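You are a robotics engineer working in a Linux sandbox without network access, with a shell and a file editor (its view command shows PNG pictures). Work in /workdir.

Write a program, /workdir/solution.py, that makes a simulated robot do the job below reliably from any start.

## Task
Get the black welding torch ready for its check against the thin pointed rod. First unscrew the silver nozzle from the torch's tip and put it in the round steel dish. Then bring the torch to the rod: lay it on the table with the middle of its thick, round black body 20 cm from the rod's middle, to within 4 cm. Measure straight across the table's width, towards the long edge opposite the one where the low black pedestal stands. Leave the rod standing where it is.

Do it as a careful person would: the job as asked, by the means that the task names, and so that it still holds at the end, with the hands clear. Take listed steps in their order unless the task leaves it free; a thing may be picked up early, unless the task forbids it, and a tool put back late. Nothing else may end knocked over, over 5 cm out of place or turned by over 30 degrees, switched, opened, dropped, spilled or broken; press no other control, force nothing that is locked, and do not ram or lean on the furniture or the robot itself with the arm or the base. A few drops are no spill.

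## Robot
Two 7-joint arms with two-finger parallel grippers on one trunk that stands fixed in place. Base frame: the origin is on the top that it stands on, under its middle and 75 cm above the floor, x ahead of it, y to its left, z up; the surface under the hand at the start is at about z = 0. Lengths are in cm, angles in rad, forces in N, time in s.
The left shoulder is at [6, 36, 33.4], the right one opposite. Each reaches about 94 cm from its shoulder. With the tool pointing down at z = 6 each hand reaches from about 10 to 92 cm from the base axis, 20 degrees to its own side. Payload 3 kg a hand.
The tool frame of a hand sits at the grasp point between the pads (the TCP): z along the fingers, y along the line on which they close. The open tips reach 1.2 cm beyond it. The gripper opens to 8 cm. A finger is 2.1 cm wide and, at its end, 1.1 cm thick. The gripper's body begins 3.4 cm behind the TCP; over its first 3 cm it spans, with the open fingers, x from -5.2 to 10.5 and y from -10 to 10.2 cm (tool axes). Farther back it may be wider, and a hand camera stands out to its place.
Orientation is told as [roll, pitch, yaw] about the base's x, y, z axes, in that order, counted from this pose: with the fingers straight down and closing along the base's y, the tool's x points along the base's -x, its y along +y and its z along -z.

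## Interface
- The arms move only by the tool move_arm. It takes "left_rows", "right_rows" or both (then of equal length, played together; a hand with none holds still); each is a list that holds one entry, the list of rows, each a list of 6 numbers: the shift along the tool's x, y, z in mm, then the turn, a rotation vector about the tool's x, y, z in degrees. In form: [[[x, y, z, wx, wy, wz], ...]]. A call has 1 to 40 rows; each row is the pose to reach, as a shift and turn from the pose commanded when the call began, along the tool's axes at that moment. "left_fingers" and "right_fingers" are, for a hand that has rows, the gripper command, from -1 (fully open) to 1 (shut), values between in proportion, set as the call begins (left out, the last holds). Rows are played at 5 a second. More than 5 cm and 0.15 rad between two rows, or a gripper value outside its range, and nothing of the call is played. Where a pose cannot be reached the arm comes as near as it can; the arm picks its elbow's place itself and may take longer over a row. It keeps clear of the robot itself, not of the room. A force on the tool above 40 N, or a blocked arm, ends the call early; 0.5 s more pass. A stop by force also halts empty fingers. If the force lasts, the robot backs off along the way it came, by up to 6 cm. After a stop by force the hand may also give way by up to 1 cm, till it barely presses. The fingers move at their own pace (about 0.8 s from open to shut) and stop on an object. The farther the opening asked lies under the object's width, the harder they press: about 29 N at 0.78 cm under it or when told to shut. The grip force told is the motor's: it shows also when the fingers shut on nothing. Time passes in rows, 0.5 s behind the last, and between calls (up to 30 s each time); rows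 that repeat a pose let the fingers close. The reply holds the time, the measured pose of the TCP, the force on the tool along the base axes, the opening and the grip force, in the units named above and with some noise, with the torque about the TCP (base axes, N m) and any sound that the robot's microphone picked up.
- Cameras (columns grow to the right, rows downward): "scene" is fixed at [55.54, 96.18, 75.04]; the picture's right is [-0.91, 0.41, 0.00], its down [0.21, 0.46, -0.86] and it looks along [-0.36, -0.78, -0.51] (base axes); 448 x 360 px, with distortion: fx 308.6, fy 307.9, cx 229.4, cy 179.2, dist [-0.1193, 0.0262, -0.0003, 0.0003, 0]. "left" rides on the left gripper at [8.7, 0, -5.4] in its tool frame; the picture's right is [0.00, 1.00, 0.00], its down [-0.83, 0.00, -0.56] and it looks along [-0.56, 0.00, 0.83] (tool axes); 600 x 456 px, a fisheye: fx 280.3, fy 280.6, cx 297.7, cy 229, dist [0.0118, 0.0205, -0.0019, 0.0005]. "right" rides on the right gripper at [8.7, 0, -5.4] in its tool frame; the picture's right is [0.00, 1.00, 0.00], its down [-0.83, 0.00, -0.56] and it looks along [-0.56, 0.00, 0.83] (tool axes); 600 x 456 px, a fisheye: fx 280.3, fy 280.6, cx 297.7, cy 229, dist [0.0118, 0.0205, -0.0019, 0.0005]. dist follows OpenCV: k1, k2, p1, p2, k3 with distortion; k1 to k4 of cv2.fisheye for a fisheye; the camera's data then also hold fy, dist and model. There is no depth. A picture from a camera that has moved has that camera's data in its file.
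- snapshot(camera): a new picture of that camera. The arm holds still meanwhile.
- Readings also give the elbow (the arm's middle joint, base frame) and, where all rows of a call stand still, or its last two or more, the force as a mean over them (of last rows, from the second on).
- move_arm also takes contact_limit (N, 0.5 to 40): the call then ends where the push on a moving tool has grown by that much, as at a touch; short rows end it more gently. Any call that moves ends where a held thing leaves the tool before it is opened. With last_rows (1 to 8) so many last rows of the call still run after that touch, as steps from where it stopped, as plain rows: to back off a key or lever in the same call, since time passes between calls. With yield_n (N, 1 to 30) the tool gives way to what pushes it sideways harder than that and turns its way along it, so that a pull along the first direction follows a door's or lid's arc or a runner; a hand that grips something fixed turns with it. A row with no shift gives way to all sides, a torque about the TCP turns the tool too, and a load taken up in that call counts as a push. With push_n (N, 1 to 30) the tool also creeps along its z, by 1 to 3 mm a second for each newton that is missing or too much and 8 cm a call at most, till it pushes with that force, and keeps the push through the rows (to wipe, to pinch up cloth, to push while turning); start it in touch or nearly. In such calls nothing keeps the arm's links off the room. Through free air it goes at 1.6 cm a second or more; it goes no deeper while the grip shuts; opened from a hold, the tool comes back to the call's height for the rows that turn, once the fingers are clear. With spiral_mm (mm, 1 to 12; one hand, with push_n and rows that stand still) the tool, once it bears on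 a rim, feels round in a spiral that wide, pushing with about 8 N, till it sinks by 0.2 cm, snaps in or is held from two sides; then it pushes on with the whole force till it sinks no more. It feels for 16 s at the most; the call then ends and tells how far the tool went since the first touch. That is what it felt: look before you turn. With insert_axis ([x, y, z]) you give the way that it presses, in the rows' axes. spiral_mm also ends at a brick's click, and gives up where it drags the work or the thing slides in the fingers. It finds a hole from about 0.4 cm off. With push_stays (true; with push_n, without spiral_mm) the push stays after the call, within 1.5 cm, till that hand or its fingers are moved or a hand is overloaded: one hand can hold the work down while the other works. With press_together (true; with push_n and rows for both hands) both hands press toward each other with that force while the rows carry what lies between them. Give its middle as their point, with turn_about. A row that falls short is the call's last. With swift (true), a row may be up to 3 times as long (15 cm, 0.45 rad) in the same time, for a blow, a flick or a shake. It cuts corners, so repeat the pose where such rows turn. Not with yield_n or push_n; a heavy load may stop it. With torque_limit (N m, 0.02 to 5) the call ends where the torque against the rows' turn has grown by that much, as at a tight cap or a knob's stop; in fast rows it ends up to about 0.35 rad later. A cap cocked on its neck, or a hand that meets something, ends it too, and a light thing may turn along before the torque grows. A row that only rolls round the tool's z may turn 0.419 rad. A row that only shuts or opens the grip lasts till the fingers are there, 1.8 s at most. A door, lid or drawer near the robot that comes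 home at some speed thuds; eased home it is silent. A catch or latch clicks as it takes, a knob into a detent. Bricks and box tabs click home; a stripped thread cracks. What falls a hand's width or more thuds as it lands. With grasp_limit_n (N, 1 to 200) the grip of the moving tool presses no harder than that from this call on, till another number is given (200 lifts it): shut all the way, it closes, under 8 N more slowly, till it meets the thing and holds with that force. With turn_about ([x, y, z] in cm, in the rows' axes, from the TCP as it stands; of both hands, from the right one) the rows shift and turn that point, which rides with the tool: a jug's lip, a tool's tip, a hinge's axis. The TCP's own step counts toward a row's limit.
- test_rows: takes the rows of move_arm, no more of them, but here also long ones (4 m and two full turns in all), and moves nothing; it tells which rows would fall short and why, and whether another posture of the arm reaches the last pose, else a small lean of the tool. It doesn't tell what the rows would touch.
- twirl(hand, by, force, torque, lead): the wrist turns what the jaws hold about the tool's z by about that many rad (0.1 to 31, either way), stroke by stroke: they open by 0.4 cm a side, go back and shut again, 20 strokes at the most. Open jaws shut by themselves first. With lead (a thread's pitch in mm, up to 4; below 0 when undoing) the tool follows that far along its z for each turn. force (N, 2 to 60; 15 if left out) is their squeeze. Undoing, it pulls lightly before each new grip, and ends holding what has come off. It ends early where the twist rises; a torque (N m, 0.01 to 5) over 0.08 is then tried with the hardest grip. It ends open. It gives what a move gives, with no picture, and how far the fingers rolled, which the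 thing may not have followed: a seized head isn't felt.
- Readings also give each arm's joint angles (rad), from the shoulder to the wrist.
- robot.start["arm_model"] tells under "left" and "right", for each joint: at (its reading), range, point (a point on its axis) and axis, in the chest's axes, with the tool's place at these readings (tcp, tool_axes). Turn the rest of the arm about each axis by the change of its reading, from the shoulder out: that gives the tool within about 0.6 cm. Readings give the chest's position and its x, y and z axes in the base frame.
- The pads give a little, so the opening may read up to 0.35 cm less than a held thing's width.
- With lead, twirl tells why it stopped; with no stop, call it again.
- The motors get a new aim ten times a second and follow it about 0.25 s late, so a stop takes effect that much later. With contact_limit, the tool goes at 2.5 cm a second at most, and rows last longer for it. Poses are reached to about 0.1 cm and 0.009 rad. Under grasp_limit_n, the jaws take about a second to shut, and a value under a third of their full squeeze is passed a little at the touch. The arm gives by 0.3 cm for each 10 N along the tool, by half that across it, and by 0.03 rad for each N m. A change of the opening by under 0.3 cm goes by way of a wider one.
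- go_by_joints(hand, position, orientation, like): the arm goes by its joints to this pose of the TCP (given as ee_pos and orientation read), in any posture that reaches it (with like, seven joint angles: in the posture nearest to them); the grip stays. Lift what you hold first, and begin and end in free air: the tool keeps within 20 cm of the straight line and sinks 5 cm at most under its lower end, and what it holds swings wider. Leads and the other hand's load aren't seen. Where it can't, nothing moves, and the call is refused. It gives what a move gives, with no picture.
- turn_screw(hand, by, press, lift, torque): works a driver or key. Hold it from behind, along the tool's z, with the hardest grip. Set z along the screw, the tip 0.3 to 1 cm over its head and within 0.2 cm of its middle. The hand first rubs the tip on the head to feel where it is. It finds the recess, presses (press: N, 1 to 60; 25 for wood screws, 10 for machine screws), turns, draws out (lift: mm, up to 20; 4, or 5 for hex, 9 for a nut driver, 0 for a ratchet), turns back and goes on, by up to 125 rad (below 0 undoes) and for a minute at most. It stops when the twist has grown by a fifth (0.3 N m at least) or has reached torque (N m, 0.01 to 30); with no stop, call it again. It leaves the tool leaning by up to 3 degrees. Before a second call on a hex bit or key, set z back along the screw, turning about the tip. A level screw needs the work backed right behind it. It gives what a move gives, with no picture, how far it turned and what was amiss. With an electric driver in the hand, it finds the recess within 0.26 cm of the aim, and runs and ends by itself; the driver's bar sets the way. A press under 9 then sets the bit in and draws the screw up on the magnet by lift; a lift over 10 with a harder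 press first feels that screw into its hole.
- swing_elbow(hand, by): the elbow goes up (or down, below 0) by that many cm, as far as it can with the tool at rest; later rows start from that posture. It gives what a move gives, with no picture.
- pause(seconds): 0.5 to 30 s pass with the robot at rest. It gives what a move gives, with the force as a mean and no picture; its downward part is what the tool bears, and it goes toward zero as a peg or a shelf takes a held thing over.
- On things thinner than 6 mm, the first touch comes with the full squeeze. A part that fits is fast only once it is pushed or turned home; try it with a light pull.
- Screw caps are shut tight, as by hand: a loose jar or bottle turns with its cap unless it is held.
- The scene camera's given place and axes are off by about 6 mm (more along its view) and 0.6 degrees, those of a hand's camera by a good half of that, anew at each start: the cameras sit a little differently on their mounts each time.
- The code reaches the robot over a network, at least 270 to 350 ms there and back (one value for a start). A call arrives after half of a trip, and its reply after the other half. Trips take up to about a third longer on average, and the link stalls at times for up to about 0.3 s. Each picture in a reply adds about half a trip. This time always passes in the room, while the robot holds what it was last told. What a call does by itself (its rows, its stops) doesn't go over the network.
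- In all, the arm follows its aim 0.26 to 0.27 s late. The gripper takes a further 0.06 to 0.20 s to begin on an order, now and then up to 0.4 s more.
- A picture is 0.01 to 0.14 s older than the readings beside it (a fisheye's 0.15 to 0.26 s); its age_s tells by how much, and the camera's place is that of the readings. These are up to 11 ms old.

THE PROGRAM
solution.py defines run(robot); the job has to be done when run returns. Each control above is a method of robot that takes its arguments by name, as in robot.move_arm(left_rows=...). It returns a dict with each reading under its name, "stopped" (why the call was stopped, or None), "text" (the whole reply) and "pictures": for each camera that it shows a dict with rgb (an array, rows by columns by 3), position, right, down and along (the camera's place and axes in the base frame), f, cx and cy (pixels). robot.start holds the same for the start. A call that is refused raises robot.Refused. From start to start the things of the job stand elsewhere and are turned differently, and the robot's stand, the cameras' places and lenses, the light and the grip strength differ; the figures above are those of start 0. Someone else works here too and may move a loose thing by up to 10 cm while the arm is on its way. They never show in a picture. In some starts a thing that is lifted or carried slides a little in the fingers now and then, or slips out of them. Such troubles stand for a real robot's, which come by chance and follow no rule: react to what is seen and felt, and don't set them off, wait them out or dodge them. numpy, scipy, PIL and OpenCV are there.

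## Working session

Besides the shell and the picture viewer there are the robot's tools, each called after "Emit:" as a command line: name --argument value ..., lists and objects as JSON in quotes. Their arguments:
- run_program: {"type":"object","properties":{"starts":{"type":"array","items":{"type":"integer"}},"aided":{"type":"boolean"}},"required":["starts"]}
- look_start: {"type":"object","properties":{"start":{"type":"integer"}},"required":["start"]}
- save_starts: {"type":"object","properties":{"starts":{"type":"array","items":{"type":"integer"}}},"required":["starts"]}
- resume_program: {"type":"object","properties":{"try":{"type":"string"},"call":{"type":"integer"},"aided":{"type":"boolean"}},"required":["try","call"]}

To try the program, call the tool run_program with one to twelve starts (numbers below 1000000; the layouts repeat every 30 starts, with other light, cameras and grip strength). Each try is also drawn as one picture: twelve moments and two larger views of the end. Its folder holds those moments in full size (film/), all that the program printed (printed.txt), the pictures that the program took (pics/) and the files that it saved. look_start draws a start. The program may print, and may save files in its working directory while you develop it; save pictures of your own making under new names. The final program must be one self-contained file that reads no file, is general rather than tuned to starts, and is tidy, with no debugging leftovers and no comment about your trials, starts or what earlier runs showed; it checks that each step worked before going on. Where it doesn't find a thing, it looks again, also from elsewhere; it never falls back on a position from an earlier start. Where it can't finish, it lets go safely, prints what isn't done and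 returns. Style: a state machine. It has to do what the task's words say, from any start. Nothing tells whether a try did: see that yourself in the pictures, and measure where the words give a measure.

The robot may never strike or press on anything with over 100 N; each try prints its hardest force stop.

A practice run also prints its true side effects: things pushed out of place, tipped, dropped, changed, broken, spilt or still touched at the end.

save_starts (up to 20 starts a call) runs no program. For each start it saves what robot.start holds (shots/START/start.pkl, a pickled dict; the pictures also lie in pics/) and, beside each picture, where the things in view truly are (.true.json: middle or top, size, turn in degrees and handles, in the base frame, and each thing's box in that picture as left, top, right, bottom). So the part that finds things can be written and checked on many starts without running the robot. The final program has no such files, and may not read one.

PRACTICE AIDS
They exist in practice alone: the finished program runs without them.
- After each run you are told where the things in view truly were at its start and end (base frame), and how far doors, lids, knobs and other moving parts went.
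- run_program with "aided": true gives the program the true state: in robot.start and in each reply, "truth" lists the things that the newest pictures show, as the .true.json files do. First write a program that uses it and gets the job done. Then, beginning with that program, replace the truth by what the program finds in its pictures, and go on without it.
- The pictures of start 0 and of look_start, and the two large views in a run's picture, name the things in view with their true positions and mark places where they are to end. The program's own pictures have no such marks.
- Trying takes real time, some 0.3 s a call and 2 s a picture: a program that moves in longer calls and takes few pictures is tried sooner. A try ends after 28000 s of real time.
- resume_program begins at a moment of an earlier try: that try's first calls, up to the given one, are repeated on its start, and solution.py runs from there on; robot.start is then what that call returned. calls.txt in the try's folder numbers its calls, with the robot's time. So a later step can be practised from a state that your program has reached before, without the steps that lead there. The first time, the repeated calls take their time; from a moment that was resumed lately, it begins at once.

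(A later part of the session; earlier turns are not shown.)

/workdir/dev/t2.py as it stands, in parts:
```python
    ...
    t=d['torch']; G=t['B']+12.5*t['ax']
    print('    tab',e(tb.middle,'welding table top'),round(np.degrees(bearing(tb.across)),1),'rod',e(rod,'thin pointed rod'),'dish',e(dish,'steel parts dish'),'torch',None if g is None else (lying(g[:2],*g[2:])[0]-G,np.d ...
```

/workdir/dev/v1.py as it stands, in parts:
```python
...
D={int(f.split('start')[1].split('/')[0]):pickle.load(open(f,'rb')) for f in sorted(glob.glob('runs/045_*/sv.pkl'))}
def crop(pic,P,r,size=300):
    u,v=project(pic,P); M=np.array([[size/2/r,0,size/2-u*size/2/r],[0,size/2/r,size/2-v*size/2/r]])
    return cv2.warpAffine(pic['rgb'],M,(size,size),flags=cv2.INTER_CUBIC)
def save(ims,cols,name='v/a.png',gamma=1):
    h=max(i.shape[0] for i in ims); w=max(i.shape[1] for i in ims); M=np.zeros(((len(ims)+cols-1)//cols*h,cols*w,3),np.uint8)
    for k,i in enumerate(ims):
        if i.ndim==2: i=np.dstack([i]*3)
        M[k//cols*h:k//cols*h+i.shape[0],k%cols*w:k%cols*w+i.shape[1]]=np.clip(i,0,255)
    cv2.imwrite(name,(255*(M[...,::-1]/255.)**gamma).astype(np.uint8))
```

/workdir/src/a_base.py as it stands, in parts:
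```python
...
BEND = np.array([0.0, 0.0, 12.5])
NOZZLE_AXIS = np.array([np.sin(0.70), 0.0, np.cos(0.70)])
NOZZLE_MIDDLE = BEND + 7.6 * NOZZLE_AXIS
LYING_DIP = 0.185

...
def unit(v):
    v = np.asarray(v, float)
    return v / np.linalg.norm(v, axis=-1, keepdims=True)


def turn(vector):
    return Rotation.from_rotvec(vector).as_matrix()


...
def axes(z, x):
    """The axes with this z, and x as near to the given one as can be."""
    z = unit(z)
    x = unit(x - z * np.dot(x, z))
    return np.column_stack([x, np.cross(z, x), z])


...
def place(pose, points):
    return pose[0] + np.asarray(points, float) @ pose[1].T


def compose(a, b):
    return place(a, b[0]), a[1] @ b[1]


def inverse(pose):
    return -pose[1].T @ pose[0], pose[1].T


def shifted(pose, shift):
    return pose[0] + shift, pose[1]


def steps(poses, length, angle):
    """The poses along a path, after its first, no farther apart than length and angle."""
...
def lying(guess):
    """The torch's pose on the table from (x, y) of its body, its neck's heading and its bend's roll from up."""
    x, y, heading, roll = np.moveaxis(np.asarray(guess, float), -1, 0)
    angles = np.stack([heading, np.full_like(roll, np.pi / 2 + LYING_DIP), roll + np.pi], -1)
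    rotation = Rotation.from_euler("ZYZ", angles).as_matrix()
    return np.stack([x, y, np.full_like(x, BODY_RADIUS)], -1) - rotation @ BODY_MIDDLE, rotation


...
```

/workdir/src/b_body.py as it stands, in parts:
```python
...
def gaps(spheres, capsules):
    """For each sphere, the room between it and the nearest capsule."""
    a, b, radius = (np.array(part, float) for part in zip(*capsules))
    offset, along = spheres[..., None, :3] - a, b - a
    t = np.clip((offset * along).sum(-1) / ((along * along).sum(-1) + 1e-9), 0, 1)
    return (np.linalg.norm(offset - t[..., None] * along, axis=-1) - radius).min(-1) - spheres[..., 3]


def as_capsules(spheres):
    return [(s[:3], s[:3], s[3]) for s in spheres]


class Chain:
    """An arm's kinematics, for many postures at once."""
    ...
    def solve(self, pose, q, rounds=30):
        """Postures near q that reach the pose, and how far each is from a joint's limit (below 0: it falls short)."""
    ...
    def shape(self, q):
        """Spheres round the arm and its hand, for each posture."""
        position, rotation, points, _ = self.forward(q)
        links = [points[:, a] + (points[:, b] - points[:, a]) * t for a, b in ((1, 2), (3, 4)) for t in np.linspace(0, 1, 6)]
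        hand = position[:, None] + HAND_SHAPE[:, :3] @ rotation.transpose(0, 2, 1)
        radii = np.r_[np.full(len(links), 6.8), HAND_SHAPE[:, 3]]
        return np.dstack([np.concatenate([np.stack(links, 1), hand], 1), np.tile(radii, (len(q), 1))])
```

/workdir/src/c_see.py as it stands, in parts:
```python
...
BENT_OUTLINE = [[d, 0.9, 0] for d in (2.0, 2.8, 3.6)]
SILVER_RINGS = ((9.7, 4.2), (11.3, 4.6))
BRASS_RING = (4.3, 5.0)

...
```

```bash
cd /workdir; cat dev/p1.py; cat dev/v1.py; cat mont.py; ls shots | head -40; cat shots/0/*.true.json 2>/dev/null | head -c 3000; ls shots/0 shots/0/pics
```

```text
exec(open('dev/lib0.py').read()); exec(open('dev/kin.py').read())
S=pickle.load(open('shots/1/start.pkl','rb')); A={h:Arm(S['arm_model'][h]) for h in('left','right')}
Z=np.array([0,0,1.])
RODS=[(15.5,-5.9),(34,7.8),(33.1,-3),(30.4,-13.8),(31.5,-5.4),(30,2),(31,4),(38,3),(31,-12),(28.8,14.4),(40,-2),(38,-1),(25.8,-13.5),(32.4,22),(34,-2),(47,12),(40.2,-8.2),(32,-5),(30,-3),(41.8,6),(39,3),(39,4),(22.6,10.4),(42,9),(44,11),(47.7,5),(29,6),(35.4,-7.8),(29.8,11.4),(24.9,12.1)]
HAND=np.array([[0,y,-6.8,3.6] for y in(-7,-3.5,0,3.5,7)]+[[-2.5,0,-6.5,3],[8,0,-6,3.2],[0,3,-1,2.2],[0,-3,-1,2.2],[0,0,-14,5.5],[0,0,-21,6],[0,0,-28,6]])
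def dist(sp,caps):
    out=[]
    for a,b,r in caps:
        a=np.array(a,float); d=np.array(b)-a; t=np.clip((sp[:,:3]-a)@d/(d@d),0,1); out.append((np.linalg.norm(sp[:,:3]-a-t[:,None]*d,axis=1)-sp[:,3]-r).min())
    return np.array(out)
def lay(C,e,al,rel,s=12.5):
    a=np.radians(al); u=np.sin(a)*e+np.cos(a)*Z; w=-np.cos(a)*e+np.sin(a)*Z
    E=C*[1,1,0]-e*6.4
    c=E+4.4*w+5.5*u if al<87 else C*[1,1,0]+Z*4.95-e*4.9*np.radians(100.5-al)
    G=c+(20-s)*u; be=np.radians(al-rel); R=frame(-np.cos(be)*Z-np.sin(be)*e,-e); b=np.cross(e,Z)
    n=np.cos(.7)*u+np.sin(.7)*b
    T=[[*(c+(20-x)*u),r] for x,r in((23.5,4.4),(20,4.9),(16.5,3.6),(9,1),(6,1),(3,1),(0,1))]+[[*(c+20*u+x*n),1] for x in(3,6,9.5)]
    return G,R,np.array(T)
if __name__=='__main__':
  for i,rod in enumerate(RODS):
    rod=np.array([*rod,0.]); goal=rod-20*(unit([1,1,0]) if i==0 else np.array([1.,0,0]))
    caps=[(rod,rod+13.7*Z,2),((0,0,0),(0,0,5),4.5),((1.5,0,8),(-9,0,10),3.5),((0,0,0),(0,0,100),2)]+[c for y in(36,-36) for c in(((6,y,0),(6,y,33),7.5),((3,y,3),(-3,y,3),9.5))]
    for h in ('right','left') if i in(0,3,8,12,22,13) else ('right',):
      res=[]
      for ph in range(-180,180,10):
        e=np.array([np.cos(np.radians(ph)),np.sin(np.radians(ph)),0]); 
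        P=[lay(goal,e,100.5,56)]
        cl=np.min([dist(np.vstack([T,np.c_[G+HAND[:,:3]@R.T,HAND[:,3]]]),caps) for G,R,T in P],0)
        if cl.min()<-2.5: continue
        q=A[h].at+np.vstack([np.zeros(7),np.random.default_rng(0).normal(size=(5,7))*[.6,.2,.6,.2,.5,.3,1.2]]); m=9
        for G,R,T in P:
            q,er,mm=A[h].ik(G,R,q,it=40); m=np.minimum(m,np.where(er<0.01,mm,-er))
        k=m.argmax(); res.append((round(min(cl.min()/10,m[k]),2),ph,round(cl.min(),1),int(cl.argmin()),round(m[k],2)))
      res.sort(reverse=True); print(i,h[0],goal[:2],*[tuple(map(float,r[1:])) for r in res[:3]])
exec(open('dev/lib0.py').read())
import glob
D={int(f.split('start')[1].split('/')[0]):pickle.load(open(f,'rb')) for f in sorted(glob.glob('runs/045_*/sv.pkl'))}
def crop(pic,P,r,size=300):
    u,v=project(pic,P); M=np.array([[size/2/r,0,size/2-u*size/2/r],[0,size/2/r,size/2-v*size/2/r]])
    return cv2.warpAffine(pic['rgb'],M,(size,size),flags=cv2.INTER_CUBIC)
def save(ims,cols,name='v/a.png',gamma=1):
    h=max(i.shape[0] for i in ims); w=max(i.shape[1] for i in ims); M=np.zeros(((len(ims)+cols-1)//cols*h,cols*w,3),np.uint8)
    for k,i in enumerate(ims):
        if i.ndim==2: i=np.dstack([i]*3)
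        M[k//cols*h:k//cols*h+i.shape[0],k%cols*w:k%cols*w+i.shape[1]]=np.clip(i,0,255)
    cv2.imwrite(name,(255*(M[...,::-1]/255.)**gamma).astype(np.uint8))
import cv2, numpy as np, sys
def mont(files, out, cols, scale=1.0):
    ims=[cv2.imread(f) for f in files]
    ims=[cv2.resize(i,None,fx=scale,fy=scale,interpolation=cv2.INTER_AREA if scale<1 else cv2.INTER_CUBIC) for i in ims]
    h=max(i.shape[0] for i in ims); w=max(i.shape[1] for i in ims)
    rows=(len(ims)+cols-1)//cols
    M=np.zeros((rows*h,cols*w,3),np.uint8)
    for k,i in enumerate(ims):
        M[k//cols*h:k//cols*h+i.shape[0],k%cols*w:k%cols*w+i.shape[1]]=i
    cv2.imwrite(out,M)
if __name__=='__main__':
    mont(sys.argv[4:],sys.argv[1],int(sys.argv[2]),float(sys.argv[3]))
0
1
10
11
12
13
14
15
16
17
18
19
2
20
21
22
23
24
25
26
27
28
29
3
4
5
6
7
8
9
shots/0:
pics
start.pkl

shots/0/pics:
000_left.json
000_left.png
000_left.true.json
000_right.json
000_right.png
000_right.true.json
000_scene.json
000_scene.png
000_scene.true.json
```

View /workdir/start0/pics/000_scene.png

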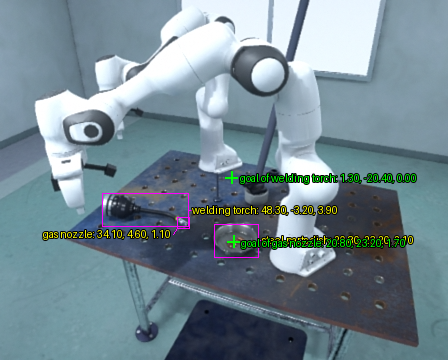

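```bash
cd /workdir; cat shots/1/pics/000_scene.true.json | python3 -c "
import json,sys
for t in json.load(sys.stdin): print(t)" | cut -c1-400; for i in 26 27 28 29 30; do echo == e$i; cat dev/e$i.py | tail -40 | cut -c1-260; done | head -150
```

```text
time_s
things
== e26
Z=np.array([0,0,1.])
def run(robot):
    b=Bot(robot); g='left'; h='right'
    b.last=robot.pause(seconds=0.5)
    def RR(psi): return rotv(n*np.radians(psi))@frame(unit(-Z+n*n[2]),n)
    t=true_torch(robot.snapshot(camera=g)); N=t['N']; n=t['R'][:,2]
    for k in range(30):
        b.move(g,N,RR(-100),turn=0.14,fingers=0); b.grip(g,1,4); p1,R1=b.pose(g); a=R1.T@n
        l=b.last=robot.move_arm(left_rows=[[[0,0,0,*(a*60*j/8)] for j in range(1,9)]]); p,R2=b.pose(g)
        M=np.array(l['left_moment'])+np.cross((p-N)/100,l['left_force'])
        l2=b.last=robot.move_arm(left_rows=[[[*(a*4),0,0,0]]*4]); p2=b.pose(g)[0]
        r=robot.snapshot(camera=g); T={x['name']:x for x in r['truth']}; z=T['gas nozzle']; tt=T['welding torch']
        df=(R2.T@l2['left_force'])[0]-(R2.T@l['left_force'])[0]
        print(k,'T %d'%(-100*(M@n)),'w',l['left_gripper_width'],R2.T@l['left_force'],'dF %.1f'%df,'dp %.2f'%((p2-p)@n),R2.T@(z['centre']-p),'spin',round(spin(r)),z['yaw'],z['tilt'],'d %.2f'%((np.array(z['centre'])-tt['centre'])@n),tt['yaw'],tt['tilt'])
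        if (np.array(z['centre'])-tt['centre'])@n>15.5: print('off'); break
        if abs(df)<1.0:
            l3=b.last=robot.move_arm(left_rows=[[[*(a*10),0,0,0]]*4]); print('more',R2.T@l3['left_force'])
            if (R2.T@l3['left_force'])[0]>-3: break
            b.last=robot.move_arm(left_rows=[[[*(a*-10),0,0,0]]*2])
        b.last=robot.move_arm(left_rows=[[[*(a*-4),0,0,0]]]); b.grip(g,0,2); N=np.array(T['gas nozzle']['centre'])
== e27
Z=np.array([0,0,1.])
def run(robot):
    b=Bot(robot); g='left'; h='right'
    b.last=robot.pause(seconds=0.5)
    def RR(psi): return rotv(n*np.radians(psi))@frame(unit(-Z+n*n[2]),n)@rotv([0,0,CK*(tot<45)])
    t=true_torch(robot.snapshot(camera=g)); N=t['N']; n=t['R'][:,2]; tot=0; s0=0
    for k in range(NS):
        b.move(g,N,RR(-100),turn=0.14,fingers=0); b.grip(g,1,4); p1,R1=b.pose(g); a=R1.T@n
        m=8 if tot>45 else int(np.ceil(60/STEP))
        l=b.last=robot.move_arm(left_rows=[[[0,0,0,*(a*60*j/m)] for j in range(1,m+1)]],swift=m<8); p,R2=b.pose(g)
        M=np.array(l['left_moment'])+np.cross((p-N)/100,l['left_force']); df=0
        if tot>500:
            l2=b.last=robot.move_arm(left_rows=[[[*(a*4),0,0,0]]*3]); df=(R2.T@l2['left_force'])[0]-(R2.T@l['left_force'])[0]
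            if abs(df)<2.0:
                l3=b.last=robot.move_arm(left_rows=[[[*(a*10),0,0,0]]*4]); print('more',R2.T@l3['left_force'],l3['stopped'],l3['text'][-200:])
                if (R2.T@l3['left_force'])[0]>-3: break
                b.last=robot.move_arm(left_rows=[[[*(a*-10),0,0,0]]*2])
            b.last=robot.move_arm(left_rows=[[[*(a*-4),0,0,0]]])
        b.grip(g,0,2)
        r=robot.snapshot(camera=g); T={x['name']:x for x in r['truth']}; z=T['gas nozzle']; tt=T['welding torch']; s=spin(r); tot+=(s-s0+90)%360-90; s0=s
        N=np.array(z['centre'])
        print('%d:%d z%.1f'%(k,tot,(R2.T@(N-p))[2]),end=' ' if tot<500 else ' dF %.1f d %.2f\n'%(df,(N-tt['centre'])@n))
    b.snap(g); b.show(g)
== e28
def run(robot):
    b=Bot(robot); g='left'; h='right'
    b.last=robot.pause(seconds=0.5)
    def RR(psi,ck): return rotv(n*np.radians(psi))@frame(unit(-Z+n*n[2]),n)@rotv([0,0,ck])
    t=true_torch(robot.snapshot(camera=g)); N=t['N']; n=t['R'][:,2]; tot=0; s0=0
    for k in range(12):
        b.move(g,N,RR(-100,CK),turn=0.14,fingers=0); b.grip(g,1,4); p1,R1=b.pose(g); a=R1.T@n
        m=int(np.ceil(60/STEP))
        l=b.last=robot.move_arm(left_rows=[[[0,0,0,*(a*60*j/m)] for j in range(1,m+1)]],swift=m<8); p,R2=b.pose(g)
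        b.grip(g,0,2)
        r=robot.snapshot(camera=g); T={x['name']:x for x in r['truth']}; z=T['gas nozzle']; s=spin(r); tot+=(s-s0+90)%360-90; s0=s
        N=np.array(z['centre']); print('%d:%d z%.1f'%(k,tot,(R2.T@(N-p))[2]),end=' ')
        if tot>50: break
    for lim in (0.04,0.06,0.08):
        b.move(g,N,RR(-100,0),turn=0.14,fingers=0); b.grip(g,1,4); p1,R1=b.pose(g); a=R1.T@n
        l=b.last=robot.move_arm(left_rows=[[[0,0,0,*(a*60*j/12)] for j in range(1,13)]],torque_limit=lim); print(lim,l['stopped']); b.grip(g,0,2)
    b.move(g,N,RR(-70,0)); p,R=b.pose(g); b.move(g,p-R[:,2]*12,R,fingers=-1)
    b.last=robot.go_by_joints(hand=g,position=[55,15,35],orientation=[0,0.6,1.1],like=[0.35,0.475,0.335,1.89,1.13,0.97,0.98])
    t=tr(b); p,R=b.pose(h); C=t['B']+20*t['ax']; hx=unit(-R[:,2]*[1,1,0]); al0=np.degrees(np.arccos(-t['ax'][2]))
    def P(al,u):
        Q=rotv(Z*np.radians(25*u))@rotv(np.cross(Z,hx)*np.radians(al0-al)); a=np.radians(al)
        c=C+np.array([1,-10,0])*u; c[2]=max(4.9,6.5*np.cos(a)+4.4*np.sin(a))-0.2+1.2*(al<25)
        return c+Q@(p-C),Q@R
    path(b,h,[P(al0,0),P(al0,1)]); path(b,h,[P(24,1),P(40,1),P(55,1)]); b.show(h); t=tr(b); n=t['R'][:,2]
    Rl=frame(-n,Z); Gn=t['N']+n*0.5
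    b.move(g,Gn+n*10,Rl); b.snap(g); b.move(g,Gn,Rl,step=1); b.show(g)
    for k in range(8):
        r=b.last=robot.twirl(hand=g,by=-6.28,lead=-2,force=12); print([l for l in r['text'].split('\n') if not l.startswith(('left_','right_','chest'))],r['left_gripper_width'],r['left_force'])
        T={x['name']:x for x in robot.snapshot(camera=g)['truth']}; p,R=b.pose(g); N=np.array(T['gas nozzle']['centre']); print(R.T@(N-p),'d %.2f'%((N-T['welding torch']['centre'])@n),T['gas nozzle']['yaw'])
        if r['stopped']: break
    b.snap('scene')
== e29
def run(robot):
    b=Bot(robot); g='left'; h='right'
    b.last=robot.pause(seconds=0.5)
    def RR(psi,ck): return rotv(n*np.radians(psi))@frame(unit(-Z+n*n[2]),n)@rotv([0,0,ck])
    t=true_torch(robot.snapshot(camera=g)); N=t['N']; n=t['R'][:,2]; tot=0; s0=0
    for k in range(30):
        b.move(g,N,RR(-105,CK*(tot<45)),turn=0.14,fingers=0); b.grip(g,1,4); p1,R1=b.pose(g); a=R1.T@n
        m=int(np.ceil(60/STEP)) if tot<45 else 8
        l=b.last=robot.move_arm(left_rows=[[[0,0,0,*(a*60*j/m)] for j in range(1,m+1)]],swift=m<8); p,R2=b.pose(g)
        if tot>560:
            l2=b.last=robot.move_arm(left_rows=[[[*(a*j*2),0,0,0] for j in range(1,16)]],contact_limit=4); dp=(b.pose(g)[0]-p)@n
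            print('pull dp %.2f'%dp,R2.T@l['left_force'],R2.T@l2['left_force'],R2.T@l2['left_moment'],l2['stopped'] and l2['stopped'][:70])
            if dp>2: break
            b.move(g,p,R2)
        b.grip(g,0,2)
        r=robot.snapshot(camera=g); T={x['name']:x for x in r['truth']}; z=T['gas nozzle']; tt=T['welding torch']; s=spin(r); tot+=(s-s0+90)%360-90; s0=s
        N=np.array(z['centre']); print('%d:%d z%.1f d%.2f'%(k,tot,(R2.T@(N-p))[2],(N-tt['centre'])@n),end=' ')
        if tot>1000: break
    b.snap(g); l2=b.last=robot.move_arm(left_rows=[[[*(a*j*4),0,0,0] for j in range(1,11)]],contact_limit=8); b.show(g); b.snap(g)
== e30
Z=np.array([0,0,1.])
def run(robot):
    b=Bot(robot); out={'start':robot.start['pictures'],'arm_model':robot.start['arm_model']}; T={t['name']:t for t in robot.start['truth']}; tips=[]
    def both(L,R):
        n=max(len(b.rows('left',*L)),len(b.rows('right',*R)))
        b.last=robot.move_arm(left_rows=[b.rows('left',*L,n=n)],right_rows=[b.rows('right',*R,n=n)])
        for h,P in(('left',L),('right',R)):
            e=np.linalg.norm(b.pose(h)[0]-P[0])
            if e>0.5: print('short',h,e)
    def snap(c,name):
        r=robot.snapshot(camera=c); out[name]=r['pictures'][c]; out[name+'_q']={h:b.last[h+'_joint angles'] for h in('left','right')}; T.update({t['name']:t for t in r['truth']})
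        tt=[t for t in r['truth'] if t['name']=='contact tip']
        if len(tt)>len(tips): tips[:]=tt
    X=np.array([1.,0,0])
    both(look_pose(np.array([52,26,52.]),[54,22,0],X),look_pose(np.array([52,-26,52.]),[54,-22,0],X))
    snap('left','L1'); snap('right','R1'); snap('scene','S1')
    both(look_pose(np.array([30,20,46.]),[48,14,0],X),look_pose(np.array([30,-20,46.]),[48,-14,0],X))
    snap('left','L2'); snap('right','R2')
    t=true_torch({'truth':list(T.values())}); hx=unit([*t['ax'][:2],0]); G=t['B']+12.5*t['ax']; D=np.array(T['steel parts dish']['centre'])
    Rg=frame(hx*np.sin(.5)-Z*np.cos(.5),hx)
    b.move('left',*look_pose(np.array([50,36,50.]),[52,36,0],X))
    b.move('right',G+Z*18,frame(-Z,hx)); snap('right','RT'); b.move('right',G-Rg[:,2]*12,Rg); snap('right','RT2')
    b.move('right',G+Z*18,frame(-Z,hx)); b.move('right',np.array([45,-45,35.]),R0)
    b.move('left',D+Z*18,R0); snap('left','LD')
    out['T']=T; out['tips']=tips; out['torch']=t; pickle.dump(out,open('sv.pkl','wb'))
```

```bash
cd /workdir; sed -i 's/np.sin(0.70), 0.0, np.cos(0.70)/np.sin(0.71), 0.0, np.cos(0.71)/; s/^LYING_DIP = 0.185/LYING_DIP = 0.19/' src/a_base.py; sed -i 's/SILVER_RINGS = ((9.7, 4.2)/SILVER_RINGS = ((9.6, 4.2)/; s/BRASS_RING = (4.3, 5.0)/BRASS_RING = (4.2, 5.1)/' src/c_see.py
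sed -i 's/(lying(g\[:2\],\*g\[2:\])\[0\]-G/(lying(g)[0]-G/' dev/t2.py; timeout 500 python3 dev/t2.py 2>&1 | cut -c1-220
python3 - <<'E'
import json,pickle,numpy as np
for s in range(30):
    T={};tips=[]
    for c in('scene','left','right'):
        th=json.load(open(f'shots/{s}/pics/000_{c}.true.json'))['things']
        for t in th: T[t['name']]=t
        tt=[t for t in th if t['name']=='contact tip']
        if len(tt)>len(tips): tips=tt
    d=T.get('steel parts dish'); print(s,d and d['centre'],d and d['yaw'],[(t['centre'],t['yaw']) for t in tips][:2],T['welding torch']['centre'] if 'welding torch' in T else None)
S=pickle.load(open('shots/1/start.pkl','rb')); print(S.keys()); print(sorted(T))
E
```

```text
60 table 0.56 1501.0 0.0; rod 0.77 0.26; dish 0.47 0.27; torch [0.62, 0.21, 0.27]; 
    tab [-0.1  1.9] -135.0 rod [-0.   0.2] dish [-0.7 -0.3] torch (array([-0.03,  0.62,  0.05]), array([ 2., 68.])) t [0.8 0.7 0.4 2.1]
64 table 0.66 1333.0 0.0; rod 0.78 0.22; dish 0.76 0.26; torch [0.6, 0.25, 0.37]; 
    tab [ 1. -1.] -180.0 rod [ 0.3 -0.4] dish [-0.2 -0.2] torch (array([ 0.27, -0.01,  0.04]), array([ 3., 92.])) t [0.8 0.7 0.4 2.2]
69 table 0.65 1592.0 0.0; rod 0.87 0.22; dish 0.71 0.27; torch [0.55, 0.32, 0.14]; 
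    tab [1. 0.] -180.0 rod [-0.2 -0.4] dish [-0.3 -0.2] torch (array([ 0.14, -0.47,  0.04]), array([  6., 101.])) t [0.8 0.7 0.4 2.1]
72 table 0.64 1382.0 0.0; rod 0.88 0.21; dish 0.7 0.24; torch [0.5, 0.37, 0.2]; 
    tab [1. 0.] -180.0 rod [-0.2 -0.1] dish [-0.4  0.5] torch (array([-0.35,  0.48,  0.04]), array([  4., 103.])) t [0.8 0.7 0.4 2.1]
73 table 0.74 1427.0 0.0; rod 0.83 0.21; dish 0.67 0.24; torch [0.38, 0.18, 0.16]; 
    tab [ 2. -1.] -180.0 rod [ 0.  -0.4] dish [-0.1 -0.5] torch (array([-0.51, -0.3 ,  0.04]), array([ 3., 74.])) t [0.8 0.7 0.4 2. ]
76 table 0.67 1067.0 0.0; rod 0.92 0.19; dish 0.86 0.23; torch [0.64, 0.17, 0.2]; 
    tab [ 1. -1.] -180.0 rod [0.  0.2] dish [-0.1  0.4] torch (array([-0.15, -0.13,  0.04]), array([ 4., 94.])) t [0.8 0.7 0.4 2. ]
79 table 0.66 1604.0 0.0; rod 0.88 0.24; dish 0.65 0.22; torch [0.53, 0.29, 0.18]; 
    tab [ 1. -1.] -180.0 rod [ 0.  -0.2] dish [-0.3 -0.2] torch (array([-0.2 , -0.14,  0.04]), array([ 3., 92.])) t [0.8 0.6 0.3 2.1]
82 table 0.71 907.0 0.0; rod 0.73 0.2; dish 0.66 0.24; torch [0.49, 0.31, 0.2]; 
    tab [1. 0.] -180.0 rod [ 0.2 -0.2] dish [ 0.6 -0.6] torch (array([ 0.33, -0.36,  0.04]), array([ 3., 85.])) t [0.8 0.6 0.3 2. ]
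85 table 0.63 1533.0 0.0; rod 0.86 0.21; dish 0.67 0.29; torch [0.52, 0.21, 0.15]; 
    tab [ 1. -1.] -180.0 rod [0.1 0. ] dish [-0.3 -1. ] torch (array([-0.6 ,  0.02,  0.04]), array([ 4., 95.])) t [0.8 0.6 0.3 1.9]
87 table 0.68 1032.0 0.0; rod 0.91 0.27; dish 0.71 0.22; torch [0.53, 0.18, 0.24]; 
    tab [1. 0.] -180.0 rod [ 0.  -0.4] dish [-0.1 -0.9] torch (array([ 0.08, -0.22,  0.04]), array([ 3., 81.])) t [0.8 0.6 0.3 2. ]
88 table 0.74 1829.0 0.0; rod 0.77 0.25; dish 0.75 0.26; torch [0.6, 0.24, 0.27]; 
    tab [2. 1.] -180.0 rod [0.6 0.2] dish [0.5 0.1] torch (array([ 0.82, -0.03,  0.04]), array([ 2., 84.])) t [0.8 0.7 0.3 2. ]
89 table 0.72 1923.0 0.0; rod 0.72 0.18; dish 0.71 0.24; torch [0.57, 0.39, 0.19]; 
    tab [1. 0.] -180.0 rod [-0.1  0.1] dish [0.4 0.1] torch (array([ 0.21, -0.6 ,  0.04]), array([ 2., 95.])) t [0.8 0.7 0.3 2.1]
0 [20.8, 23.2, 2.1] 100.0 [] [48.3, -3.2, 3.9]
1 [48.1, 40.1, 2.1] -72.0 [([50.6, 40.9, 1.7], 33.0), ([49.0, 40.4, 1.7], 28.0)] [51.9, -21.4, 3.9]
2 [49.1, 41.7, 2.1] 82.0 [([51.6, 41.4, 1.7], 172.0), ([49.9, 41.6, 1.7], 177.0)] [51.9, -26.4, 3.9]
3 [57.5, 9.4, 2.1] -112.0 [([59.9, 8.4, 1.7], -7.0), ([58.3, 9.1, 1.7], -12.0)] [51.9, -26.4, 3.9]
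4 [28.6, 25.9, 2.1] -159.0 [] [51.9, -26.4, 3.9]
5 [57.5, 8.6, 2.1] -80.0 [([55.0, 8.2, 1.7], 10.0), ([56.7, 8.5, 1.7], 15.0)] [51.9, -21.4, 3.9]
6 [43.0, 18.5, 2.1] 103.0 [([45.4, 19.1, 1.7], -167.0), ([43.8, 18.7, 1.7], -162.0)] [51.9, -26.4, 3.9]
7 [55.3, 32.3, 2.1] 152.0 [([54.1, 30.0, 1.7], -103.0), ([54.9, 31.5, 1.7], -108.0)] [51.9, -26.4, 3.9]
8 [42.9, 43.0, 2.1] 178.0 [([42.8, 40.4, 1.7], -77.0), ([42.9, 42.1, 1.7], -82.0)] [51.9, -21.4, 3.9]
9 [60.2, 2.4, 2.1] -84.0 [([62.8, 2.7, 1.7], 21.0), ([61.1, 2.5, 1.7], 16.0)] [51.9, -26.4, 3.9]
10 [40.3, 37.4, 2.1] -74.0 [] [51.9, -31.4, 3.9]
11 [50.8, 13.8, 2.1] -68.0 [([53.2, 14.8, 1.7], 37.0), ([51.6, 14.1, 1.7], 32.0)] [51.9, -31.4, 3.9]
12 [56.0, 31.8, 2.1] -65.0 [([53.7, 30.8, 1.7], 25.0), ([55.3, 31.5, 1.7], 30.0)] [46.9, -26.4, 3.9]
13 [54.0, 33.3, 2.1] -44.0 [([52.3, 31.5, 1.7], 46.0), ([53.4, 32.7, 1.7], 51.0)] [51.9, -21.4, 3.9]
14 [52.1, 45.6, 2.1] 154.0 [([51.0, 43.3, 1.7], -101.0), ([51.7, 44.8, 1.7], -106.0)] [51.9, -26.4, 3.9]
15 [55.4, 22.9, 2.1] 105.0 [([57.8, 23.5, 1.7], -165.0), ([56.2, 23.1, 1.7], -160.0)] [51.9, -21.4, 3.9]
16 [28.5, 28.7, 2.1] 125.0 [] [51.9, -31.4, 3.9]
17 [45.4, 12.5, 2.1] -137.0 [([47.2, 10.6, 1.7], -32.0), ([46.0, 11.8, 1.7], -37.0)] [51.9, -26.4, 3.9]
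18 [38.3, 34.1, 2.1] -21.0 [([37.4, 31.8, 1.7], 69.0), ([38.0, 33.4, 1.7], 74.0)] [51.9, -26.4, 3.9]
19 [56.7, 11.9, 2.1] 100.0 [([54.1, 11.5, 1.7], -155.0), ([55.8, 11.7, 1.7], -160.0)] [51.9, -26.4, 3.9]
20 [44.3, 37.2, 2.1] 39.0 [([45.9, 35.3, 1.7], 129.0), ([44.8, 36.6, 1.7], 134.0)] [51.9, -26.4, 3.9]
21 [59.5, 38.5, 2.1] 75.0 [([61.9, 37.8, 1.7], 165.0), ([60.3, 38.3, 1.7], 170.0)] [51.9, -26.4, 3.9]
22 [43.8, 23.9, 2.1] 155.0 [([42.7, 21.5, 1.7], -100.0), ([43.4, 23.1, 1.7], -105.0)] [46.9, -21.4, 3.9]
23 [52.6, 44.2, 2.1] 24.0 [([53.6, 41.9, 1.7], 114.0), ([52.9, 43.5, 1.7], 119.0)] [51.9, -21.4, 3.9]
24 [41.7, 41.3, 2.1] 141.0 [([40.0, 39.3, 1.7], -114.0), ([41.1, 40.6, 1.7], -119.0)] [51.9, -21.4, 3.9]
25 [56.0, 44.9, 2.1] 119.0 [([53.7, 43.6, 1.7], -136.0), ([55.2, 44.5, 1.7], -141.0)] [51.9, -26.4, 3.9]
26 [49.2, 33.1, 2.1] 77.0 [([51.6, 32.5, 1.7], 167.0), ([50.0, 32.9, 1.7], 172.0)] [51.9, -26.4, 3.9]
27 [42.5, 14.2, 2.1] 14.0 [([43.1, 11.8, 1.7], 104.0), ([42.7, 13.4, 1.7], 108.0)] [51.9, -31.4, 3.9]
28 [59.0, 38.2, 2.1] -2.0 [([58.9, 35.7, 1.7], 88.0), ([59.0, 37.4, 1.7], 93.0)] [51.9, -21.4, 3.9]
29 [40.5, 42.1, 2.1] -137.0 [([42.3, 40.2, 1.7], -32.0), ([41.1, 41.4, 1.7], -37.0)] [46.9, -21.4, 3.9]
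dict_keys(['stopped', 'text', 'clock', 'left_ee_pos', 'left_orientation', 'left_force', 'left_moment', 'left_gripper_width', 'left_grip_force', 'left_joint angles', 'left_elbow', 'right_ee_pos', 'right_orientation', 'right_force', 'right_moment', 'right_gripper_width', 'right_grip_force', 'right_joint angles', 'right_elbow', 'chest position', 'chest axes', 'pictures', 'arm_model'])
['contact tip', 'gas nozzle', 'steel parts dish', 'welding table top', 'welding torch']
```

```bash
cd /workdir; python3 - <<'E'
exec(open('dev/v1.py').read())
ims=[crop(d['LD'],np.array(d['T']['steel parts dish']['centre']),115,300) for s,d in D.items()]
save(ims,4)
E
```

```text
(no output)
```

View /workdir/v/a.png

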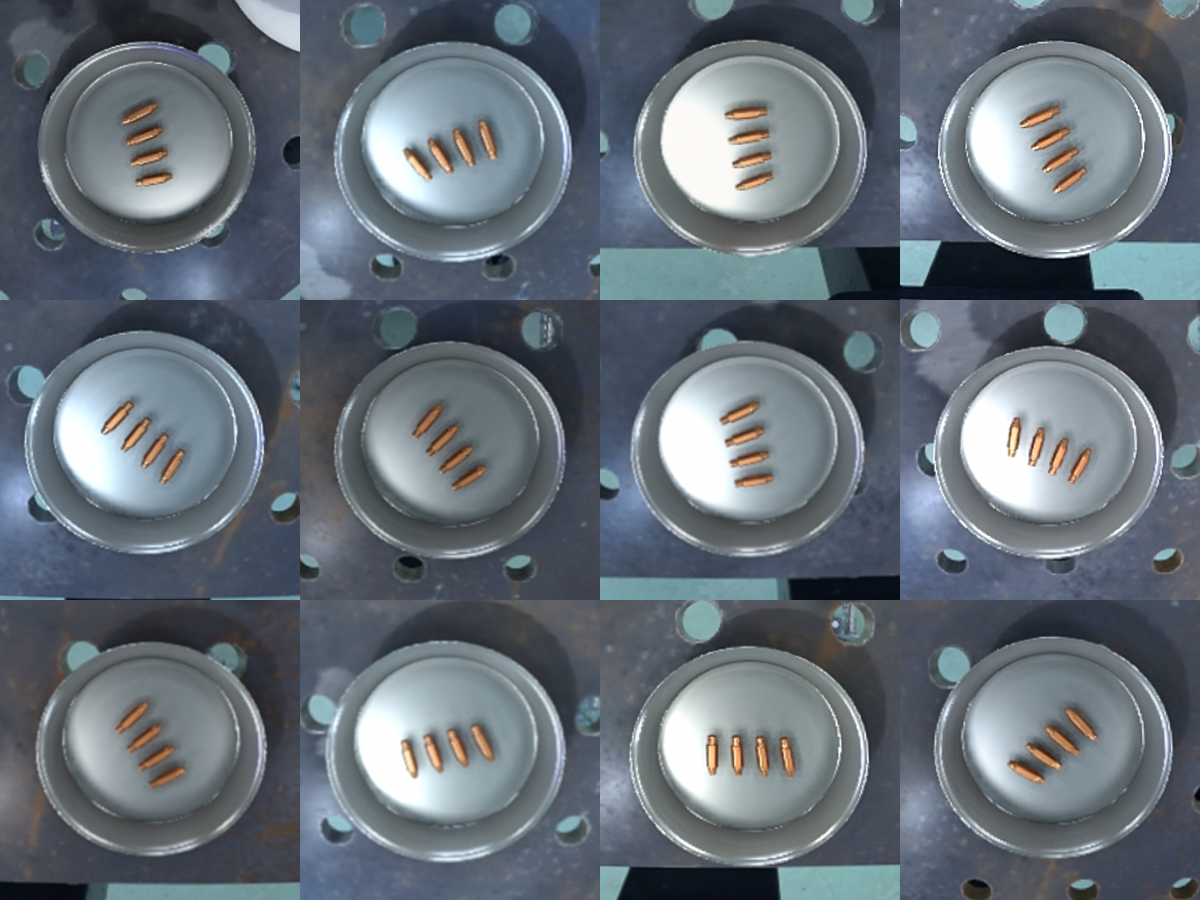

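```bash
cd /workdir; cat > dev/w1.py <<'E'
import pickle,time
DEBUG=False
for f in ('a_base','b_body','c_see'): exec(open(f'src/{f}.py').read())
np.set_printoptions(precision=2,suppress=True,linewidth=200)
S=pickle.load(open('shots/1/start.pkl','rb')); C={h:Chain(S['arm_model'][h],np.array([0,0,33.4])) for h in HANDS}
def seeds(c,n=24): return np.clip(c.home+np.random.default_rng(0).normal(size=(n,7))*[.7,.3,.7,.3,.8,.4,1.3],*c.limits.T)
def track(c,poses,q):
    m=np.full(len(q),9.); Q=[]
    for k,p in enumerate(poses):
        q,mm=c.solve(p,q,40 if k==0 else 10); m=np.minimum(m,mm); Q.append(q)
    return np.array(Q),m
def grasp(torch,lean):
    back=-unit(torch[1][:,2]*FLAT); return torch[0],axes(back*np.sin(lean)-Z*np.cos(lean),back)
def cross(noz,psi):
    n=noz[1]; return noz[0],turn(n*psi)@axes(-Z+n*n[2],n)
if __name__=='__main__':
  for roll in(1.38,-1.38):
    T0=lying([51,-31,np.radians(112),roll]); G=grasp(T0,np.radians(43.9)); grip=compose(inverse(G),T0); res=[]
    for spot in ((50,-21),(46,-14),(54,-12),(44,-26)):
      for ph in range(30,150,15):
        ph_=np.radians(ph); U=np.array([*spot,FLANGE_DEPTH]),turn(Z*(ph_+np.pi+roll))
        H=compose(U,inverse(grip)); Q,m=track(C['right'],steps([G,shifted(G,Z*8),H],6,0.3),np.array([C['right'].solve(G,C['right'].home[None],60)[0][0]]))
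        R=C['right'].shape(Q[-1])[0]; N=place(U,NOZZLE_MIDDLE); n=U[1]@NOZZLE_AXIS
        for p0 in range(-150,121,15):
            Ql,ml=track(C['left'],[cross((N,n),np.radians(p0+d)) for d in(0,30,60)],seeds(C['left'],10)) if p0<0 or roll<0 else (None,None)
            if Ql is None: continue
            sh=np.stack([C['left'].shape(q) for q in Ql],1); cl=gaps(sh,as_capsules(R)).min((1,2)); low=(sh[...,2]-sh[...,3]).min((1,2))
            sc=np.minimum(np.minimum(ml,cl/10),(low-14)/10); k=sc.argmax()
            res.append((round(float(min(sc[k],m[0])),2),spot,ph,p0,'mR %.2f mL %.2f cl %.1f low %.1f'%(m[0],ml[k],cl[k],low[k]),'n',n.round(2),Ql[0,k].round(2)))
    res.sort(key=lambda r:-r[0])
    for r in res[:8]: print(roll,*r)
    for r in [r for r in res if r[1]==(50,-21)][:5]: print(' ',roll,*r)
E
time python3 dev/w1.py
```

```text
1.38 0.52 (54, -12) 90 -105 mR 0.52 mL 0.54 cl 6.1 low 20.6 n [ 0.64 -0.12  0.76] [0.26 0.71 0.25 1.59 1.61 1.53 1.54]
1.38 0.42 (50, -21) 90 -105 mR 0.42 mL 0.54 cl 5.0 low 20.6 n [ 0.64 -0.12  0.76] [0.1  0.87 0.72 1.52 1.43 1.18 1.53]
1.38 0.39 (46, -14) 90 -105 mR 0.39 mL 0.54 cl 4.7 low 20.6 n [ 0.64 -0.12  0.76] [-0.08  0.68  0.76  1.84  1.49  1.26  1.42]
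1.38 0.39 (54, -12) 75 -105 mR 0.48 mL 0.39 cl 6.1 low 20.6 n [ 0.59 -0.29  0.76] [0.42 0.88 0.05 1.28 1.57 1.81 1.69]
1.38 0.39 (54, -12) 90 -90 mR 0.52 mL 0.42 cl 3.9 low 23.3 n [ 0.64 -0.12  0.76] [-0.09  0.66  0.74  1.76  1.48  1.04  1.52]
1.38 0.37 (54, -12) 105 -90 mR 0.54 mL 0.37 cl 4.2 low 23.3 n [0.65 0.05 0.76] [0.49 0.41 0.05 1.93 2.01 1.14 1.4 ]
1.38 0.36 (46, -14) 75 -105 mR 0.36 mL 0.50 cl 4.0 low 20.6 n [ 0.59 -0.29  0.76] [ 0.55  0.69 -0.02  1.61  1.63  1.78  1.56]
1.38 0.36 (54, -12) 105 -105 mR 0.54 mL 0.36 cl 6.2 low 20.6 n [0.65 0.05 0.76] [0.36 0.55 0.14 1.82 1.89 1.41 1.4 ]
  1.38 0.42 (50, -21) 90 -105 mR 0.42 mL 0.54 cl 5.0 low 20.6 n [ 0.64 -0.12  0.76] [0.1  0.87 0.72 1.52 1.43 1.18 1.53]
  1.38 0.35 (50, -21) 75 -105 mR 0.38 mL 0.35 cl 4.6 low 20.6 n [ 0.59 -0.29  0.76] [0.34 0.97 0.43 1.21 1.38 1.52 1.72]
  1.38 0.29 (50, -21) 90 -90 mR 0.42 mL 0.29 cl 2.9 low 23.3 n [ 0.64 -0.12  0.76] [0.07 0.73 0.78 1.67 1.55 0.88 1.49]
  1.38 0.22 (50, -21) 75 -120 mR 0.38 mL 0.22 cl 4.5 low 16.2 n [ 0.59 -0.29  0.76] [0.43 1.26 0.41 0.78 1.4  1.81 1.86]
  1.38 0.22 (50, -21) 90 -120 mR 0.42 mL 0.49 cl 4.5 low 16.2 n [ 0.64 -0.12  0.76] [0.22 1.02 0.59 1.28 1.41 1.51 1.59]
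-1.38 0.38 (54, -12) 75 45 mR 0.48 mL 0.61 cl 3.8 low 20.6 n [-0.65  0.05  0.76] [0.36 0.43 0.25 1.73 1.01 1.37 0.48]
-1.38 0.31 (54, -12) 75 30 mR 0.48 mL 0.89 cl 3.1 low 23.3 n [-0.65  0.05  0.76] [0.14 0.59 0.58 1.52 0.6  1.47 0.69]
-1.38 0.31 (54, -12) 90 30 mR 0.52 mL 0.62 cl 3.1 low 23.3 n [-0.64 -0.12  0.76] [0.1  0.48 0.61 1.71 0.76 1.22 0.76]
-1.38 0.29 (54, -12) 90 45 mR 0.52 mL 0.29 cl 3.8 low 20.6 n [-0.64 -0.12  0.76] [0.05 0.38 0.65 1.91 1.07 1.01 0.56]
-1.38 0.27 (50, -21) 75 45 mR 0.38 mL 0.59 cl 2.7 low 20.6 n [-0.65  0.05  0.76] [0.17 0.58 0.7  1.67 0.84 1.11 0.65]
-1.38 0.27 (54, -12) 105 15 mR 0.54 mL 0.59 cl 2.7 low 24.6 n [-0.59 -0.29  0.76] [0.16 0.52 0.59 1.63 0.65 1.23 1.  ]
-1.38 0.25 (46, -14) 75 45 mR 0.36 mL 0.49 cl 2.5 low 20.6 n [-0.65  0.05  0.76] [0.04 0.34 0.72 1.97 0.99 1.16 0.5 ]
-1.38 0.25 (54, -12) 75 15 mR 0.48 mL 0.98 cl 2.5 low 24.6 n [-0.65  0.05  0.76] [0.25 0.75 0.57 1.23 0.37 1.74 0.81]
  -1.38 0.27 (50, -21) 75 45 mR 0.38 mL 0.59 cl 2.7 low 20.6 n [-0.65  0.05  0.76] [0.17 0.58 0.7  1.67 0.84 1.11 0.65]
  -1.38 0.23 (50, -21) 90 30 mR 0.42 mL 0.46 cl 2.3 low 23.3 n [-0.64 -0.12  0.76] [0.23 0.59 0.69 1.62 0.71 1.07 0.89]
  -1.38 0.22 (50, -21) 60 30 mR 0.22 mL 0.96 cl 5.7 low 23.3 n [-0.62  0.21  0.76] [0.66 0.77 0.08 1.11 0.77 1.79 0.61]
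  -1.38 0.22 (50, -21) 60 45 mR 0.22 mL 1.00 cl 5.3 low 20.6 n [-0.62  0.21  0.76] [0.22 0.71 0.65 1.45 0.67 1.4  0.62]
  -1.38 0.22 (50, -21) 60 60 mR 0.22 mL 0.36 cl 4.5 low 16.2 n [-0.62  0.21  0.76] [ 1.06  0.56 -0.48  1.64  1.44  1.61  0.32]
real	0m19.682s
user	0m19.601s
sys	0m0.264s
```

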